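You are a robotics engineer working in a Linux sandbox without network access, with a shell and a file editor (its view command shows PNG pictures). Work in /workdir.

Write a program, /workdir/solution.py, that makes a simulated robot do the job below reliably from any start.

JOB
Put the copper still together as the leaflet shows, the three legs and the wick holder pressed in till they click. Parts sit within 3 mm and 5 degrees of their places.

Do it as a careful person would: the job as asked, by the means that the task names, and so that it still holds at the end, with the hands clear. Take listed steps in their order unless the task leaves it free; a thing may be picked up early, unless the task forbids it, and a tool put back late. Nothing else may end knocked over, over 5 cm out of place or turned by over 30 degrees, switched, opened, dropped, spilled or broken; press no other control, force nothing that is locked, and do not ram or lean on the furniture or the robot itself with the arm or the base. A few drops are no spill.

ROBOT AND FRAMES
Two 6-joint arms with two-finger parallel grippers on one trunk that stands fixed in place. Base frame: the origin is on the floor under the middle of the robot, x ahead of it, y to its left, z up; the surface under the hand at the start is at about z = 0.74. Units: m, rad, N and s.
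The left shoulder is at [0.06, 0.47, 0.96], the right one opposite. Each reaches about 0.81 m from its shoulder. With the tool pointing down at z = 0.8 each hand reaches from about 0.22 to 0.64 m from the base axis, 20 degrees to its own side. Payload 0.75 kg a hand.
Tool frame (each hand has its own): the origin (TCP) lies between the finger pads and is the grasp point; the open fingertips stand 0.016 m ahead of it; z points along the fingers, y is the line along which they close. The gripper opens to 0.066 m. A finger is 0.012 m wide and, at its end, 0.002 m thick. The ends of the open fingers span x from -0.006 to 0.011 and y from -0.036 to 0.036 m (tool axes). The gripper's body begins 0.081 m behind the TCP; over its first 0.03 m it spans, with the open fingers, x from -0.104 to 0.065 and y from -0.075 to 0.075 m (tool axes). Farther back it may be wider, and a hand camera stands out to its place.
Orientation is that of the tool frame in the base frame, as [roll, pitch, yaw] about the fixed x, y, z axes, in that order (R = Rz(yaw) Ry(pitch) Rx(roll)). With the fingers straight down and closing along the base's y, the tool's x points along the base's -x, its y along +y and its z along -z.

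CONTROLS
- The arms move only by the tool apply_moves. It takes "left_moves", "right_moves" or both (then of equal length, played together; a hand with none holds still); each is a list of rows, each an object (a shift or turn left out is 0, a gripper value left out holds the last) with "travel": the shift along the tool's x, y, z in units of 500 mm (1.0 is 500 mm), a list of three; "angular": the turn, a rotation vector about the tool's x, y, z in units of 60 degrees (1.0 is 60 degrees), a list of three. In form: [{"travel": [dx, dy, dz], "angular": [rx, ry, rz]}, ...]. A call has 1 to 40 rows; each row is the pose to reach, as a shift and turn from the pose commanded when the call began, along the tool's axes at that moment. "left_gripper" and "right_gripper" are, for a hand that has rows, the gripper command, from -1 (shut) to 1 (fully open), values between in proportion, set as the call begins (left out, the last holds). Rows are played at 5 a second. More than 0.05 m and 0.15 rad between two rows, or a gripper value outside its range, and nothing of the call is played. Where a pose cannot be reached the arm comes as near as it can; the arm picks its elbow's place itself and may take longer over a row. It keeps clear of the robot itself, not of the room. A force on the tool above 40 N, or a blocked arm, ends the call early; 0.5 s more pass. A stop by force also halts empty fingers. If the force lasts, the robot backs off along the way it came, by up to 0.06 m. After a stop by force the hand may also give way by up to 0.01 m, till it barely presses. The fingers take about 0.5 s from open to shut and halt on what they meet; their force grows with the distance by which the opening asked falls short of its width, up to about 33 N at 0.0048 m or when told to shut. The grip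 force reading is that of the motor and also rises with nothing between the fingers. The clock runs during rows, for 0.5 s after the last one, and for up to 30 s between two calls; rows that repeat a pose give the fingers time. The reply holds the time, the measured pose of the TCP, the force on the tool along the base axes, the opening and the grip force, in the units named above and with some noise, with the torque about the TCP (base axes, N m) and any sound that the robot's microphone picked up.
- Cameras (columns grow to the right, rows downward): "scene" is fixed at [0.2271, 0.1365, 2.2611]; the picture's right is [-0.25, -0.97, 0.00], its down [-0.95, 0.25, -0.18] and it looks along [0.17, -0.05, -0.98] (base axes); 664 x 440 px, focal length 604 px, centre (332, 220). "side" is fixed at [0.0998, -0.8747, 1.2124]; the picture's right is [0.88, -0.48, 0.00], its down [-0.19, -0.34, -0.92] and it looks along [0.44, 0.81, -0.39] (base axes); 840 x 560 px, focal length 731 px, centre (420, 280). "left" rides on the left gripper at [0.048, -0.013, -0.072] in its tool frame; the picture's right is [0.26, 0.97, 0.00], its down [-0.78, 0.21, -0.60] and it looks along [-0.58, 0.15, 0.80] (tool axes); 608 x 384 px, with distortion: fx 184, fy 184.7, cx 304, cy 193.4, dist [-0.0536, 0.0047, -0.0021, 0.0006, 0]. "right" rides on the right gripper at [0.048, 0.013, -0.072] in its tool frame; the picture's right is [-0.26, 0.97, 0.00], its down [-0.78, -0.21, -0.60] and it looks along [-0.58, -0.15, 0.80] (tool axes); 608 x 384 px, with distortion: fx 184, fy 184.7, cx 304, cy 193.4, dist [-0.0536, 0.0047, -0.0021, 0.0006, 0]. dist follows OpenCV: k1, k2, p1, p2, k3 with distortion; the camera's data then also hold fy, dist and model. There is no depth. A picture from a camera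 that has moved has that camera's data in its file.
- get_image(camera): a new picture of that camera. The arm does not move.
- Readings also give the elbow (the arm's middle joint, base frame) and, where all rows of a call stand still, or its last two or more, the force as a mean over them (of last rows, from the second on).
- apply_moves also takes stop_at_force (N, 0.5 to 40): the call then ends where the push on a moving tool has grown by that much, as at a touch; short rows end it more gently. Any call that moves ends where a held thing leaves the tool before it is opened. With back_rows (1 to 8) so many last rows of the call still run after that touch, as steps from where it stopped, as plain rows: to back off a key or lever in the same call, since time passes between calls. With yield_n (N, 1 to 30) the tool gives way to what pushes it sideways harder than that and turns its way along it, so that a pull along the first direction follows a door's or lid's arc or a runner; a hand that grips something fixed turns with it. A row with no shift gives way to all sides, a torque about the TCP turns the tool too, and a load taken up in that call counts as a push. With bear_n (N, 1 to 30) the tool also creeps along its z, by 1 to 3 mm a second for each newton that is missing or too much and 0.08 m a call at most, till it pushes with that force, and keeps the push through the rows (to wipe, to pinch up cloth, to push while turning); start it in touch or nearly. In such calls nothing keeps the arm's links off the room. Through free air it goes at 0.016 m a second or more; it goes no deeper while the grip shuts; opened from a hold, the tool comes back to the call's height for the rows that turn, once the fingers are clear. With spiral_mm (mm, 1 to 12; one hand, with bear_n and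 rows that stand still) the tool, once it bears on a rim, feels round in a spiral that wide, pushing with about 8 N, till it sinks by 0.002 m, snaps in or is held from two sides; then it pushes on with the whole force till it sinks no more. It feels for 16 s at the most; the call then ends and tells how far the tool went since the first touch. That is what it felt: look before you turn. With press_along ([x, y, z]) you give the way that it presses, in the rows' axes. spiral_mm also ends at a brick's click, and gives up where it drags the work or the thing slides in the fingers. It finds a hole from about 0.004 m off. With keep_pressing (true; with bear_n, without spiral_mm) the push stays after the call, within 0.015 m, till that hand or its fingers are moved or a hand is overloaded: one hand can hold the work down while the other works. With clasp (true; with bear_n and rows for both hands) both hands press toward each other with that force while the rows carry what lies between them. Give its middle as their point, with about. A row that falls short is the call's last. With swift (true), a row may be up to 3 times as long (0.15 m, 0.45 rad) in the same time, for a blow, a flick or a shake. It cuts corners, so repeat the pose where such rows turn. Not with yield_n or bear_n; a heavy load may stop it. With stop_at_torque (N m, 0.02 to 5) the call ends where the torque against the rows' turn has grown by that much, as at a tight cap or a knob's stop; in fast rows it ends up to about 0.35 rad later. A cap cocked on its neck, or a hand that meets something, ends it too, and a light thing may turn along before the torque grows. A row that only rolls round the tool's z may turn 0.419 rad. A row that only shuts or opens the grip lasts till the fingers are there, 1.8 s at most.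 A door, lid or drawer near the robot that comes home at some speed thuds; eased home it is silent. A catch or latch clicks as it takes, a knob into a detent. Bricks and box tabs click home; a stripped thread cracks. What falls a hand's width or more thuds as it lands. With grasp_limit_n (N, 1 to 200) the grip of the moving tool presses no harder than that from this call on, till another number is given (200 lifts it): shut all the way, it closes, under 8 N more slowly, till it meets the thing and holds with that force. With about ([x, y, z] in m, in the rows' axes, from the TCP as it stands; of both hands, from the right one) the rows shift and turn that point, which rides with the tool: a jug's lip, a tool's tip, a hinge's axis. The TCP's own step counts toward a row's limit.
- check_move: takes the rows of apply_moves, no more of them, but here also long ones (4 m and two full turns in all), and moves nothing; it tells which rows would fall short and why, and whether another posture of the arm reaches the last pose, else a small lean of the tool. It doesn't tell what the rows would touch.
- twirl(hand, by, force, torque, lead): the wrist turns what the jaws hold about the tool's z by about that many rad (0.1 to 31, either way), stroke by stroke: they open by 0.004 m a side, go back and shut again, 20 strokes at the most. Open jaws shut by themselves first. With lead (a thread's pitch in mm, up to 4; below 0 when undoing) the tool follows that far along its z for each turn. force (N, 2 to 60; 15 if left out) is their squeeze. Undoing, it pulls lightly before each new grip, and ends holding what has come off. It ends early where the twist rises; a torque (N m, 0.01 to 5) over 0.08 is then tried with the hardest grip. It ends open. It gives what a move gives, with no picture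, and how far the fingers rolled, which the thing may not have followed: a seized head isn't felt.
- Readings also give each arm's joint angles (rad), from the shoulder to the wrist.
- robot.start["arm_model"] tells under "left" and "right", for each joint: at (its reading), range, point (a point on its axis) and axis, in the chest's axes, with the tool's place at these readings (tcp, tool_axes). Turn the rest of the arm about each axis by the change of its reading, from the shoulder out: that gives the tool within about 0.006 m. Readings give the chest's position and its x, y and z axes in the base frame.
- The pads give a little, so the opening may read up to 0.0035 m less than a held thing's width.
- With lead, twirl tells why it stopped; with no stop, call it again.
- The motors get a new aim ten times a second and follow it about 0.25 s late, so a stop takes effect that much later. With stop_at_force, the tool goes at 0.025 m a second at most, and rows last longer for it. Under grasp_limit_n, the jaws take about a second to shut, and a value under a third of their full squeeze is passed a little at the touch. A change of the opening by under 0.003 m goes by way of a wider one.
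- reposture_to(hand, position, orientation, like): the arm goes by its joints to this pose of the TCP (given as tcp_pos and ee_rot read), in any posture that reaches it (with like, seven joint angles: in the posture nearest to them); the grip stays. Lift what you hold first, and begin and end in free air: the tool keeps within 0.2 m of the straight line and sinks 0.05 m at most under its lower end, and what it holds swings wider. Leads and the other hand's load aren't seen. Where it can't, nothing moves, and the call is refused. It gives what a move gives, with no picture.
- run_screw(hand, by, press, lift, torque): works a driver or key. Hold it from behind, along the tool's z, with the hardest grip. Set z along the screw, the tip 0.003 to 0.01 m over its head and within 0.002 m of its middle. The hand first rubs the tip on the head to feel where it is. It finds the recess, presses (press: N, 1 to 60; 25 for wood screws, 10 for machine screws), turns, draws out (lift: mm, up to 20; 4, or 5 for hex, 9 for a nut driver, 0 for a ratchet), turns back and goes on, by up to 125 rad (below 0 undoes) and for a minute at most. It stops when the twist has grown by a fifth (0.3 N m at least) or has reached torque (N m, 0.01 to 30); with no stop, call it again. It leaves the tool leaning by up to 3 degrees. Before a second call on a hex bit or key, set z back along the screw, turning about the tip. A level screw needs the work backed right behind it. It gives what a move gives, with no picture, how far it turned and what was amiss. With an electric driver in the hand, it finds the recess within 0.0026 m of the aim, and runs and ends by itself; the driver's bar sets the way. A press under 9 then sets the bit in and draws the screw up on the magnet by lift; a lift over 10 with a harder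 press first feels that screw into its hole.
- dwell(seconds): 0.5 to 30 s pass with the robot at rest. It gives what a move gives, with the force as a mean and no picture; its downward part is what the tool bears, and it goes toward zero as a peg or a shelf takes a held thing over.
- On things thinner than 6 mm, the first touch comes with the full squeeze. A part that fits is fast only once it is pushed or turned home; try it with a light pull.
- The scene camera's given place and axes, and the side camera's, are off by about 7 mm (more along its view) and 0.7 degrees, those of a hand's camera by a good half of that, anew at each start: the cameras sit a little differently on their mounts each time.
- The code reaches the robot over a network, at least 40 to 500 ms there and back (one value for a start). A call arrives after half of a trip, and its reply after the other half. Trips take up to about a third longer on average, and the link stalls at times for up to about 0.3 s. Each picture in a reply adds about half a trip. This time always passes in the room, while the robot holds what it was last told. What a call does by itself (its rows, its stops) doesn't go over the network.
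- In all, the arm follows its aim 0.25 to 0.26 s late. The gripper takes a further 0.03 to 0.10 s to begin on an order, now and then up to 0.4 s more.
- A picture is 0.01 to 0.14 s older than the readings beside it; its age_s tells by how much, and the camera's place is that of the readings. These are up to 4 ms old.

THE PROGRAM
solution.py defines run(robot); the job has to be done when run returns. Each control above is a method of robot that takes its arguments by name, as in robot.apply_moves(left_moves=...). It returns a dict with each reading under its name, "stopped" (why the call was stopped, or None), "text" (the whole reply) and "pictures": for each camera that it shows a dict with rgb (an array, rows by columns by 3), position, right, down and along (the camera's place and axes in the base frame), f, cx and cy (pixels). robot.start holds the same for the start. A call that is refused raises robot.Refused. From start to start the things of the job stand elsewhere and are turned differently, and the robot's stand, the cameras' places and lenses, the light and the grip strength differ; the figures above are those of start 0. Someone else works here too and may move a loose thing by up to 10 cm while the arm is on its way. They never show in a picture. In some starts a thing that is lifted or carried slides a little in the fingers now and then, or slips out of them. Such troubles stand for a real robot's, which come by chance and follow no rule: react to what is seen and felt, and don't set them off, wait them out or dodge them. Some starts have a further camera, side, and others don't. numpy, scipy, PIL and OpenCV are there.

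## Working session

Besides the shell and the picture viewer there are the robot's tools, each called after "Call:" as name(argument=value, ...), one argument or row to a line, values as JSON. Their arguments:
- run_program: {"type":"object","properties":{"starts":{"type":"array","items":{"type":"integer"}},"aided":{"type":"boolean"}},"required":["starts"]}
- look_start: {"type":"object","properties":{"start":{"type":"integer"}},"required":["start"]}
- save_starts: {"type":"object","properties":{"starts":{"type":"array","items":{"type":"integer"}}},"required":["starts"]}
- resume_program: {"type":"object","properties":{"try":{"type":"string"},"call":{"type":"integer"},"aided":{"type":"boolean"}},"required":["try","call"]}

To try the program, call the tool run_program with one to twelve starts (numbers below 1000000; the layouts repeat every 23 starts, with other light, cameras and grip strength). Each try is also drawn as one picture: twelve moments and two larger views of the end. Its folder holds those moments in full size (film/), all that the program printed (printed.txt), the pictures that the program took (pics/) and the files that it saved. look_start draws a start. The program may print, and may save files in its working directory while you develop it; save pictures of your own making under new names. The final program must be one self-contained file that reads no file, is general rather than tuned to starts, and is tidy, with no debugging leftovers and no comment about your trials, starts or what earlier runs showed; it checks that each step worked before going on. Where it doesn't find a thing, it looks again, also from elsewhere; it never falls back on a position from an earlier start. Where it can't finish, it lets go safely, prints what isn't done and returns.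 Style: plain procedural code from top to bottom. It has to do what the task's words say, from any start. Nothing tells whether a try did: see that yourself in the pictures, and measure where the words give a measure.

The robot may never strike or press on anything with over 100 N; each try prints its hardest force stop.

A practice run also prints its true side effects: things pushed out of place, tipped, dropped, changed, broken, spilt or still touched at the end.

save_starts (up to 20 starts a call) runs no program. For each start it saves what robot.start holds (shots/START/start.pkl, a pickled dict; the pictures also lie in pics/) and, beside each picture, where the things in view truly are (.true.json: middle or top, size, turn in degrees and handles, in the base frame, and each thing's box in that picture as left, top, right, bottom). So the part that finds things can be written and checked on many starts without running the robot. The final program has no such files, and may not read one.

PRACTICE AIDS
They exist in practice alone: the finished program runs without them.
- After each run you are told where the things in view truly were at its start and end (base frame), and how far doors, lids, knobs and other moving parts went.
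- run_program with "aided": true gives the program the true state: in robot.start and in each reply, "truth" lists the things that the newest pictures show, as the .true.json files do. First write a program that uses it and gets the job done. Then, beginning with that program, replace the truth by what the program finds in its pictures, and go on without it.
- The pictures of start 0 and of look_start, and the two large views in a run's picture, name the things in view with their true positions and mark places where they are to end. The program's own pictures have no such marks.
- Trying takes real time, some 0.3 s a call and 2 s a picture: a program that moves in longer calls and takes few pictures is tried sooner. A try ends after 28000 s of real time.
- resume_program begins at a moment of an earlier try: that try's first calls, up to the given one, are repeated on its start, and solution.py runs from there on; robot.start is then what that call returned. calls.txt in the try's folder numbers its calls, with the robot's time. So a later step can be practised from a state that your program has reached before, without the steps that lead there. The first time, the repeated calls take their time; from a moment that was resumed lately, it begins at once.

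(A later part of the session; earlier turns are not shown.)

View /workdir/v/a.png

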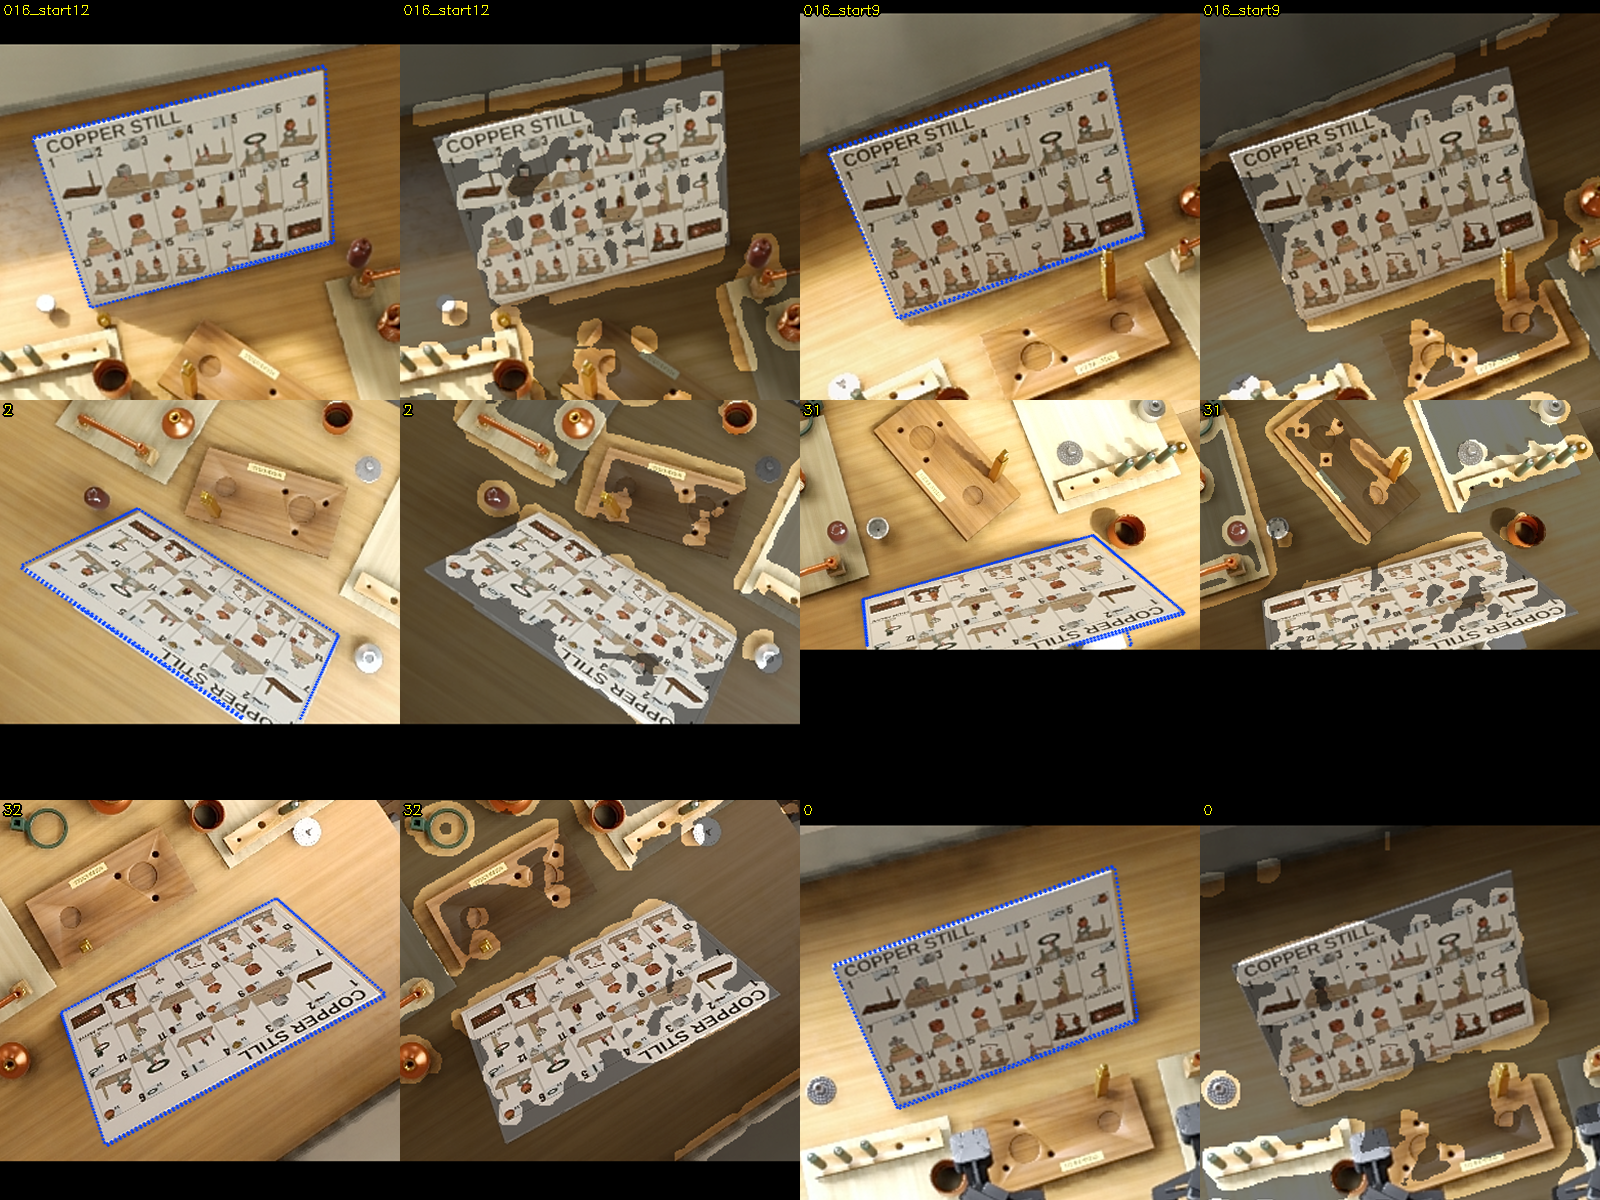

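```bash
cd /workdir; wc -l src/*; ls tools; cat src/a_geom.py src/b_shapes.py
```

```text
  294 src/a_geom.py
   99 src/b_shapes.py
  156 src/c_model.py
  203 src/d_fit.py
  212 src/e_find.py
  280 src/f_plan.py
  288 src/g_move.py
  226 src/h_job.py
 1758 total
ba.py
build.sh
core.py
dev.py
devtail.py
e1.py
e2.py
f1.py
f2.py
geo.py
id1.py
id2.py
id3.py
id4.py
id5.py
id6.py
j1.py
j2.py
j3.py
k1.py
k2.py
k3.py
k4.py
kin0.py
m1.py
m2.py
m3.py
m4.py
mont.py
old
q1.py
q2.py
q3.py
q4.py
res.py
sub.py
t0.py
t1.py
t10.py
t11.py
t12.py
t13.py
t2.py
t3.py
t4.py
t5.py
t6.py
t7.py
t8.py
t9.py
tr.sh
truth.py
v.py
v2.py
x_id.py
z1.py
import cv2
import numpy as np
from scipy.linalg import block_diag
from scipy.ndimage import gaussian_filter
from scipy.spatial import ConvexHull

MM, DEG = 0.001, np.pi / 180
TABLE = 0.74
EYE = np.eye(4)
X, Y, Z = np.eye(3)


# ---------------------------------------------------------------- poses

def unit(v):
    return v / (np.linalg.norm(v, axis=-1, keepdims=True) + 1e-12)


def cross(a, b):
    return np.stack([a[..., 1] * b[..., 2] - a[..., 2] * b[..., 1], a[..., 2] * b[..., 0] - a[..., 0] * b[..., 2],
                     a[..., 0] * b[..., 1] - a[..., 1] * b[..., 0]], -1)


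def rot(w):
    return cv2.Rodrigues(np.asarray(w, float))[0]


def rotvec(R):
    w = np.array([R[2, 1] - R[1, 2], R[0, 2] - R[2, 0], R[1, 0] - R[0, 1]]) / 2
    return w if R.trace() > 2.9999 else cv2.Rodrigues(np.ascontiguousarray(R))[0][:, 0]


def frame(p=(0, 0, 0), R=None):
    T = np.eye(4)
    T[:3, 3] = p
    if R is not None:
        T[:3, :3] = R
    return T


def inv(T):
    return frame(-T[:3, :3].T @ T[:3, 3], T[:3, :3].T)


def apply(T, P):
    if T.ndim == 2 or np.ndim(P) == 1:
        return np.asarray(P) @ T[..., :3, :3].swapaxes(-1, -2) + T[..., :3, 3]
    return P @ T[..., :3, :3].swapaxes(-1, -2) + T[..., None, :3, 3]


def turn_about(point, w):
    R = rot(w)
    return frame(point - R @ point, R)


def screw(twist):
    """The rigid motion of a twist (shift of the origin, turn)."""
    v, w = twist[:3], twist[3:]
    a = max(np.linalg.norm(w), 1e-4)
    wv = cross(w, v)
    return frame(v + (1 - np.cos(a)) / a ** 2 * wv + (a - np.sin(a)) / a ** 3 * cross(w, wv), rot(w))


def twist_of(T):
    return np.r_[T[:3, 3], rotvec(T[:3, :3])]


def adjoint(T):
    """Takes twists from a frame's own axes and origin to those of its parent."""
    A = np.zeros((6, 6))
    A[:3, :3] = A[3:, 3:] = T[:3, :3]
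    A[:3, 3:] = cross(T[:3, 3], T[:3, :3].T).T
    return A


def about(axis, a):
    """Frames turned by the angles a about the x, y or z axis (0, 1 or 2)."""
    T = np.zeros(np.shape(a) + (4, 4)) + EYE
    i, j = (axis + 1) % 3, (axis + 2) % 3
    T[..., i, i] = T[..., j, j] = np.cos(a)
    T[..., j, i], T[..., i, j] = np.sin(a), -np.sin(a)
    return T


def blend(A, B, u):
    """The pose a fraction u of the straight way from A to B."""
    return frame(A[:3, 3] + u * (B - A)[:3, 3], rot(u * rotvec(B[:3, :3] @ A[:3, :3].T)) @ A[:3, :3])


def angle(a, b):
    return np.arctan2(np.linalg.norm(cross(a, b), axis=-1), np.sum(a * b, axis=-1))


def swing(a, b):
    """The shortest turn that takes direction a to direction b."""
    axis = cross(a, b)
    if np.linalg.norm(axis) < 1e-9:
        axis = cross(a, X if abs(a[0]) < 0.9 else Y)
    return rot(unit(axis) * angle(a, b))


def heading(v):
    return np.arctan2(v[..., 1], v[..., 0])


def level(a):
    return np.stack([np.cos(a), np.sin(a), np.zeros_like(a, float)], -1)


def wrap(a):
    return (a + np.pi) % (2 * np.pi) - np.pi


def at(x=0.0, y=0.0, z=0.0, yaw=0.0):
    """A frame from millimetres and degrees."""
    return frame(np.array([x, y, z]) * MM, rot(Z * np.radians(yaw)))


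# ---------------------------------------------------------------- solids

COPPER, BRASS, GREEN, STEEL, WHITE, BROWN, WALNUT, PINE, PAPER, DARK, NOTHING = range(11)


def lathe(rows, place=EYE, drawn=True):
    """A turned solid. Rows are (radius, height[, material from this crease on]) in mm, anticlockwise round its section."""
    P = np.array([row[:2] for row in rows], float) * MM
    stuff = []
    for row in rows:
        stuff.append(row[2] if len(row) > 2 else stuff[-1])
    stuff = np.array(stuff)
    step = np.roll(P, -1, 0) - P
    normal = unit(np.c_[step[:, 1], -step[:, 0]])
    crease = (np.sum(normal * np.roll(normal, 1, 0), 1) < 0.8) | np.array([len(row) > 2 for row in rows])
    middle = np.array([0, 0, (P[:, 1].min() + P[:, 1].max()) / 2])
    return dict(kind='lathe', P=P, step=step, normal=normal, crease=crease, stuff=stuff, place=place, drawn=drawn,
                face=np.flatnonzero(2 * P[:, 0] + step[:, 0] > 0), hides=True,
                middle=apply(place, middle), radius=np.hypot(P[:, 0], P[:, 1] - middle[2]).max())


def tube(a, b, radius, stuff):
    a, b = np.array(a, float), np.array(b, float)
    length = np.linalg.norm(b - a)
    solid = lathe([(0, 0, stuff), (radius, 0), (radius, length), (0, length)], frame(a * MM, swing(Z, unit(b - a))))
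    solid['crease'][:] = False
    solid['ends'] = False
    return solid


def hull(points, stuff, drawn=True, hides=True):
    """A convex solid from its corners in mm."""
    P = np.array(points, float) * MM
    H = ConvexHull(P)
    lines = []
    for i, corners in enumerate(H.simplices):
        for k, j in enumerate(H.neighbors[i]):
            if j > i and H.equations[i, :3] @ H.equations[j, :3] < 0.99999:
                lines.append([*P[np.delete(corners, k)], H.equations[i, :3], H.equations[j, :3]])
    middle = (P.min(0) + P.max(0)) / 2
    return dict(kind='hull', P=P, planes=np.unique(H.equations.round(7), axis=0), lines=np.array(lines), stuff=stuff,
                corners=P[H.simplices], place=EYE, drawn=drawn, hides=hides, middle=middle, radius=np.linalg.norm(P - middle, axis=1).max())


def block(xs, ys, zs, stuff, **more):
    return hull([(x, y, z) for x in xs for y in ys for z in zs], stuff, **more)


def mark(points, normal=Z):
    """A line drawn on a flat face, such as the mouth of a hole."""
    P = np.array(points, float) * MM
    lines = np.array([[a, b, normal, normal] for a, b in zip(P, P[1:])])
    return dict(kind='mark', P=P, lines=lines, place=EYE, drawn=True, hides=False, middle=P.mean(0),
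                radius=np.linalg.norm(P - P.mean(0), axis=1).max())


def mouth(x, y, z, radius):
    solid = lathe([(radius, z, DARK), (radius + 0.01, z), (radius, z + 0.01)], at(x, y))
    solid.update(hides=False, crease=np.array([True, False, False]), ends=False, face=np.array([], int))
    return solid


def pierce(solid, origin, rays):
    """Distance along each ray to the solid, and the material there (solid's own frame)."""
    if solid['kind'] == 'hull':
        planes = solid['planes']
        rate = rays @ planes[:, :3].T + 1e-12
        t = -(planes[:, :3] @ origin + planes[:, 3]) / rate
        near = np.where(rate < 0, t, -np.inf).max(1)
        far = np.where(rate > 0, t, np.inf).min(1)
        return np.where((near < far) & (near > 0), near, np.inf), np.full(len(rays), solid['stuff'])
    k = solid['face']
    P, step, (nr, nz) = solid['P'][k], solid['step'][k], solid['normal'][k].T
    c = nr * P[:, 0] + nz * (P[:, 1] - origin[2])
    flat, dot, dz = rays[:, :1] ** 2 + rays[:, 1:2] ** 2, rays[:, :2] @ origin[:2, None], rays[:, 2:]
    home = origin[:2] @ origin[:2]
    A = nr ** 2 * flat - (nz * dz) ** 2 + 1e-14
    B = nr ** 2 * dot + nz * c * dz
    root = B ** 2 - A * (nr ** 2 * home - c ** 2)
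    t = (-B - np.sign(nr) * np.sqrt(np.maximum(root, 0))) / A
    r = np.sqrt(np.maximum(home + t * (2 * dot + t * flat), 0)) - P[:, 0]
    z = origin[2] + t * dz - P[:, 1]
    along = (r * step[:, 0] + z * step[:, 1]) / np.sum(step ** 2, 1)
    t = np.where((root > -1e-12) & (t > 0) & (np.abs(along - 0.5) <= 0.5) & (np.abs(r * nr + z * nz) < 1e-5), t, np.inf)
    return t.min(1), solid['stuff'][k][t.argmin(1)]


def distance(solid, P):
    """How far points lie outside a solid (solid's own frame); below zero inside it."""
    if solid['kind'] == 'hull':
        return np.max(P @ solid['planes'][:, :3].T + solid['planes'][:, 3], 1)
    k = solid['face']
    off = np.c_[np.hypot(P[:, 0], P[:, 1]), P[:, 2]][:, None] - solid['P'][k]
    step = solid['step'][k]
    along = np.clip(np.sum(off * step, 2) / np.sum(step ** 2, 1), 0, 1)
    gap = np.sqrt(np.min(np.sum((off - along[..., None] * step) ** 2, 2), 1))
    u = off[..., 1] / (step[:, 1] + 1e-12)
    within = np.sum((u >= 0) & (u < 1) & (off[..., 0] < u * step[:, 0]), 1) % 2 == 1
    return np.where(within, -gap, gap)


def skin(solids, spacing):
    """Points spread over the surface of some solids."""
    points = []
    for solid in solids:
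        if solid['kind'] == 'hull':
            points.append(solid['P'])
            for a, b, c in solid['corners']:
                u = np.linspace(0, 1, 2 + int(max(np.linalg.norm(b - a), np.linalg.norm(c - a)) / spacing))[:, None]
                v = np.linspace(0, 1, 2 + int(np.linalg.norm(c - b) / spacing))[:, None, None]
                points.append((a + u * (b - a + v * (c - b))).reshape(-1, 3))
        elif solid['hides']:
            k, u = spread(np.round(np.linalg.norm(solid['step'], axis=1) / spacing).astype(int))
            rings = np.vstack([solid['P'], solid['P'][k] + u[:, None] * solid['step'][k]])
            k, u = spread(np.ceil(2 * np.pi * rings[:, 0] / spacing + 0.1).astype(int))
            points.append(apply(solid['place'], level(2 * np.pi * u) * rings[k, :1] + Z * rings[k, 1:]))
    points = np.vstack(points)
    return points[np.unique(np.round(points / spacing * 1.1) @ [1, 1e3, 1e6], return_index=True)[1]]


def cast(bodies, origin, rays):
    """For each ray: distance, material and index of the first body that it meets. A body is (solids, pose)."""
    depth, stuff, which = np.full(len(rays), np.inf), np.full(len(rays), NOTHING), np.full(len(rays), -1)
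    for i, (solids, T) in enumerate(bodies):
        o, d = (origin - T[:3, 3]) @ T[:3, :3], rays @ T[:3, :3]
        for solid in solids:
            if not solid['hides']:
                continue
            to = solid['middle'] - o
            gap = to @ to - solid['radius'] ** 2
            near = np.flatnonzero(d @ to > np.sqrt(gap)) if gap > 0 else np.arange(len(d))
            if len(near):
                S = solid['place']
                t, s = pierce(solid, (o - S[:3, 3]) @ S[:3, :3], d[near] @ S[:3, :3])
                first = t < depth[near]
                depth[near[first]], stuff[near[first]], which[near[first]] = t[first], s[first], i
    return depth, stuff, which


def spread(counts):
    """For runs of the given lengths: the run of each sample and its fraction along that run."""
    run = np.repeat(np.arange(len(counts)), counts)
    return run, (np.arange(len(run)) - (np.cumsum(counts) - counts)[run] + 0.5) / counts[run]


def outline(solid, eye, spacing):
    """Points on the creases and outlines that face an eye (solid's own frame), their tangents and which are outlines."""
    if solid['kind'] != 'lathe':
        a, b, n1, n2 = solid['lines'].transpose(1, 0, 2)
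        f1, f2 = np.sum(n1 * (eye - a), 1) > 0, np.sum(n2 * (eye - a), 1) > 0
        sharp = (np.sum(n1 * n2, 1) < 0.8) | (solid['kind'] == 'mark')
        keep = (f1 != f2) | (f1 & sharp)
        a, b, rim = a[keep], b[keep], (f1 != f2)[keep]
        run, u = spread(np.round(np.linalg.norm(b - a, axis=1) / spacing).astype(int))
        return a[run] + u[:, None] * (b - a)[run], unit(b - a)[run], rim[run]
    P, step, (nr, nz) = solid['P'], solid['step'], solid['normal'].T
    out, toward = np.hypot(eye[0], eye[1]) + 1e-9, heading(eye)
    lean = nz * (eye[2] - P[:, 1]) - nr * P[:, 0]
    k, u = spread(np.where(P[:, 0] > 0, np.maximum(8, np.round(2 * np.pi * P[:, 0] / spacing)), 0).astype(int))
    phi = 2 * np.pi * u
    f1, f2 = (nr[j] * out * np.cos(phi) + lean[j] > 0 for j in (k, k - 1))
    convex = (np.roll(nr, 1) * nz - np.roll(nz, 1) * nr)[k] > 0
    rim = (f1 != f2) & convex & solid.get('ends', True)
    keep = rim | (solid['crease'][k] & ((f1 & f2) | (len(solid['face']) == 0)))
    k, phi, rim = k[keep], phi[keep] + toward, rim[keep]
    c, s = np.cos(phi), np.sin(phi)
    points, tangents = [np.c_[P[k, 0] * c, P[k, 0] * s, P[k, 1]]], [np.c_[-s, c, 0 * c]]
    sides = np.array([j for j in solid['face'] if nr[j] > 0.05 and abs(lean[j]) < nr[j] * out], int)
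    j, u = spread(np.round(np.linalg.norm(step[sides], axis=1) / spacing + 0.1).astype(int))
    j = sides[j]
    for sign in (1, -1):
        phi = toward + sign * np.arccos(-lean[j] / (nr[j] * out))
        c, s, (r, z) = np.cos(phi), np.sin(phi), (P[j] + u[:, None] * step[j]).T
        points.append(np.c_[r * c, r * s, z])
        tangents.append(unit(np.c_[step[j, 0] * c, step[j, 0] * s, step[j, 1]]))
    return np.vstack(points), np.vstack(tangents), np.r_[rim, np.ones(2 * len(j), bool)]


# ---------------------------------------------------------------- the kit, in mm

def square(x, y, half, zs, stuff):
    return block((x - half, x + half), (y - half, y + half), zs, stuff)


def finger(side):
    """One finger in the tool's frame with the grip shut; its inner face slopes away from the tip."""
    def face(x, z, off=0.0):
        return x, side * (0.2 + 0.093 * (16 - z) + off), z

    tip = [face(8.8, 16), face(-1.4, 16)]
    back = [face(8.8, 16, 1), (18.5, side * 20.1, -30)]
    root = [(x, side * y, z) for x, z in ((20, -40), (25, -44), (27.5, -50), (26.5, -57), (20, -85), (-22, -85), (-24, -55))
            for y in (6, 26)]
    return [hull(tip + back + [face(-1.4, 16, 1), face(19.5, -38), face(-24.3, -50), (19.5, side * 23, -38),
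                               (-24.3, side * 26, -50), face(-24, -60), face(20, -60)], DARK, drawn=False),
            hull(root, DARK, drawn=False),
            mark([face(19.5, -38), *tip, face(-24.3, -50)], -side * Y),
            mark([face(10.7, -42), face(2.6, -2.1), face(-15.2, -53)], -side * Y), mark(back, X)]


POT_AXIS, COOLER_AXIS, BASE_TOP = np.array([-65.0, -4.0]), np.array([80.0, -4.0]), 22.2
LEG_HOLES = 44 * level(np.radians([90, 210, 330]))[:, :2]
LEGS = ('first leg', 'second leg', 'third leg')
LEG = [lathe([(0, 0, STEEL), (4.5, 0), (5.5, 1), (5.5, 12.2, GREEN), (8, 12.2), (8, 78), (3.9, 78, STEEL), (3.9, 85.5),
              (2.5, 87), (0, 87)])]
SOLIDS = {
    'base': [block((-135, 135), (-66, 66), (0, BASE_TOP), WALNUT), mouth(*POT_AXIS, BASE_TOP, 24.5),
             mouth(*COOLER_AXIS, BASE_TOP, 18.6), *[mouth(*POT_AXIS + hole, BASE_TOP, 5.9) for hole in LEG_HOLES],
             square(80, 48, 7.9, (BASE_TOP, 141.3), BRASS), square(80, 48, 4.9, (141.3, 174), BRASS),
             mark([(x, y, BASE_TOP) for x, y in ((-18, -59.2), (52, -59.2), (52, -44.7), (-18, -44.7), (-18, -59.2))])],
    'left tray': [block((-125, 125), (-160, 160), (0, 8), PINE), block((-108, 108), (108, 141.6), (8, 21.8), PINE),
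                  mouth(38.2, 125, 21.8, 6.4), mouth(86, 125, 21.8, 3.4),
                  *[block((-111, -1), (y - 2.8, y + 2.8), (8, 16.5), PINE) for y in (-115, -65)]],
    'right tray': [block((-125, 125), (-160, 160), (0, 8), PINE), square(-71.8, 130, 13.8, (8, 49), PINE),
                   square(73.2, 130, 13.8, (8, 21.6), PINE), square(88.1, 50, 21.9, (8, 19.7), PINE),
                   square(80.1, -60, 17.9, (8, 23.9), PINE)],
    'leaflet': [hull([(x, y + k, z) for x in (-214, 214) for y, z in ((0, 3), (153, 260)) for k in (0, 3)], PAPER),
                block((-212, 212), (4, 193), (0, 3), PAPER),
                hull([(x, y, z) for x in (-130, 130) for y, z in ((8, 0), (135, 210), (170, 0))], PAPER, drawn=False)],
    'burner': [lathe([(0, 0, STEEL), (23, 0), (24, 1), (24, 26), (22, 28.4, STEEL), (11, 32.2), (11, 38), (6.3, 38),
                      (6.3, 26), (0, 26)])],
    'wick holder': [lathe([(0, 0, BRASS), (5, 0), (6, 1), (6, 8.2), (11.8, 8.2), (11.8, 17), (4, 17), (4, 20),
                           (3.4, 20, WHITE), (3.4, 27), (2.4, 28), (0, 28)])],
    **{leg: LEG for leg in LEGS},
    'ring': [lathe([(33, 0, GREEN), (54, 0), (54, 5), (33, 5)]), *[mouth(*hole, 5, 4.5) for hole in LEG_HOLES]],
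    'pot': [lathe([(0, 0, COPPER), (30.9, 0), (30.9, 4.3), (39.1, 11), (41.5, 20), (41.7, 29), (40.5, 37), (37, 45),
                   (29.3, 53.5), (28.4, 54, BRASS), (28.4, 70), (26, 70), (26, 55, COPPER), (38, 29), (30, 5), (0, 5)])],
    'grid': [lathe([(0, 0, STEEL), (25, 0), (25, 1.7), (3.3, 1.7), (3.3, 14.8), (7, 14.8), (7, 25), (6, 26), (0, 26)])],
    'column': [lathe([(23, 0, BRASS), (24.8, 0), (25.6, 0.8), (25.6, 9.5, COPPER), (28.4, 9.5), (28.4, 46), (26.5, 46),
                      (26.5, 11.5, BRASS), (23, 9.5)])],
    'onion head': [lathe([(0, 0, BRASS), (24.6, 0), (25.4, 0.8), (25.4, 10.4, COPPER), (29, 10.5), (30.5, 14), (30.9, 20),
                          (28.9, 26), (23.6, 32), (12.9, 37.5), (9.5, 42.1, BRASS), (9.5, 53), (7.2, 53),
                          (5.1, 51.5), (5.1, 40), (0, 40)])],
    'bottle': [lathe([(0, 0, BROWN), (17, 0), (18, 1), (18, 36), (17.2, 41.5), (8.8, 48.8), (8.8, 60), (6, 60), (6, 45),
                      (0, 45)])],
    'funnel': [lathe([(0, 0, WHITE), (4.3, 0), (4.3, 13.8), (8.4, 14), (19, 27.2), (19, 36), (16.7, 36), (16.7, 28.2),
                      (0, 15)])],
    'bracket': [lathe([(29.8, 0, GREEN), (36, 0), (36, 7.6), (29.8, 7.6)]), square(0, 52, 10.9, (0, 30), GREEN),
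                block((-7, 7), (33, 43), (0, 7.6), GREEN, drawn=False),
                mark([(5.2 * a, 52 + 5.2 * b, 30) for a, b in ((1, 1), (1, -1), (-1, -1), (-1, 1), (1, 1))])],
    'cooling pot': [lathe([(0, 0, COPPER), (3.5, 0), (3.5, 9.8), (25.5, 9.8), (28.7, 11.8), (28.7, 44.3, BRASS), (33, 44.3),
                           (33, 47.5), (28.7, 47.5, COPPER), (28.7, 78), (27.5, 78), (27.5, 11.8), (0, 11.8)])],
    'coil': [lathe([(21, 0.4, COPPER), (22, 0.4), (24, 1.4), (25, 3.4), (25, 49.5), (24, 51.5), (22, 52.5), (20, 51.5),
                    (19, 49.5), (19, 3)]),
             lathe([(0, 68, COPPER), (4, 68, BRASS), (9.5, 72.1), (9.5, 88), (7.2, 88), (5.2, 86.5), (5.2, 74), (0, 74)])],
    'pipe': [lathe([(0, 27.7, BRASS), (4.5, 27.7), (4.5, 37.4), (8.1, 37.4), (8.1, 39.6), (7.3, 39.6, COPPER), (7.3, 69.8),
                    (4.1, 69.8), (4.1, 58), (0, 58)], at(-72.5)),
             lathe([(0, 0, BRASS), (4.5, 0), (4.5, 9.7), (8.1, 9.7), (8.1, 12), (6.2, 12, COPPER), (6.2, 19), (5.7, 21),
                    (5.7, 29.7), (0, 29.7)], at(72.5)),
             tube((-68.5, 0, 48.2), (-27, 0, 50.8), 5.7, COPPER), tube((-27, 0, 50.8), (68, 0, 34.7), 5.7, COPPER),
             tube((68, 0, 34.7), (72.5, 0, 29.7), 5.7, COPPER)],
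    'thermometer': [lathe([(0, 0, STEEL), (2.5, 0), (2.5, 13.9), (15, 13.9), (15, 23, WHITE), (0, 23)])],
}
FURNITURE = ('leaflet', 'left tray', 'right tray')
PARTS = [name for name in SOLIDS if name != 'base' and name not in FURNITURE]
ROUND = [name for name in PARTS if name not in ('ring', 'bracket', 'pipe')]
SKIN = {name: skin(solids, 0.003 if name in PARTS else 0.004) for name, solids in SOLIDS.items()}
MIDDLE = {name: Z * (P[:, 2].min() + P[:, 2].max()) / 2 for name, P in SKIN.items()}
MIDDLE['base'] = Z * BASE_TOP * MM
SIZE = {name: np.linalg.norm(P - MIDDLE[name], axis=1).max() for name, P in SKIN.items()}

HOLDERS = {'ring': [('left tray', at(-56, -90, 16.5, yaw)) for yaw in range(0, 120, 15)], 'pipe': [('right tray', at(0.7, 130, 11.7))],
           **{leg: [('left tray', at(x, 125, 9.6))] for leg, x in zip(LEGS, (-5, -47, -89))}}
SWATCHES = {COPPER: '954616 853209 ae642e 601803 430a01 b85020', BRASS: '814908 612901 9e711b 814e17 b28a41 a58018',
            GREEN: '6c8c6d 61977e 8c9e80 474427 394128 2c4234', STEEL: 'fdfefa afa89b aeb4b5 ae9d81 7a6e5d 716e67',
            WHITE: 'fefef9 e5dbcb aea391 908e83 98a2a1 d0d4d4', BROWN: '3f1e15 512214 38130b 543126 6e5247 281412',
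            WALNUT: 'b0834f a8743c 865325 bc9866 d1ad8c 704828', PINE: 'f7f2c8 dac59a b69f70 fefff0 90764b 968f6c',
            PAPER: 'c5bba9 a79981 c8cdc9 897154 f0e4d4 807c70'}

FINGERS = {side: finger(side) for side in (1, -1)}
GRIPPER = [block((-28, 28), (-72, 72), (-112, -81), DARK, drawn=False), block((-25, 26), (-60, 60), (-81, -68.5), DARK, drawn=False),
           block((-104, -28), (-28, 28), (-140, -81), DARK, drawn=False), block((-36, 36), (-36, 36), (-215, -112), DARK, drawn=False)]
HOUSING = [block((25, 66), (-36, 36), (-112, -62), DARK)]
LIMB = [block((-35, 35), (-35, 35), (0, 300), DARK, drawn=False)]
TRUNK = [block((60, 168), (-620, 620), (830, 835), DARK), *[lathe([(0, 990, DARK), (80, 990), (0, 1000)], at(60, y)) for y in (470, -470)]]
```

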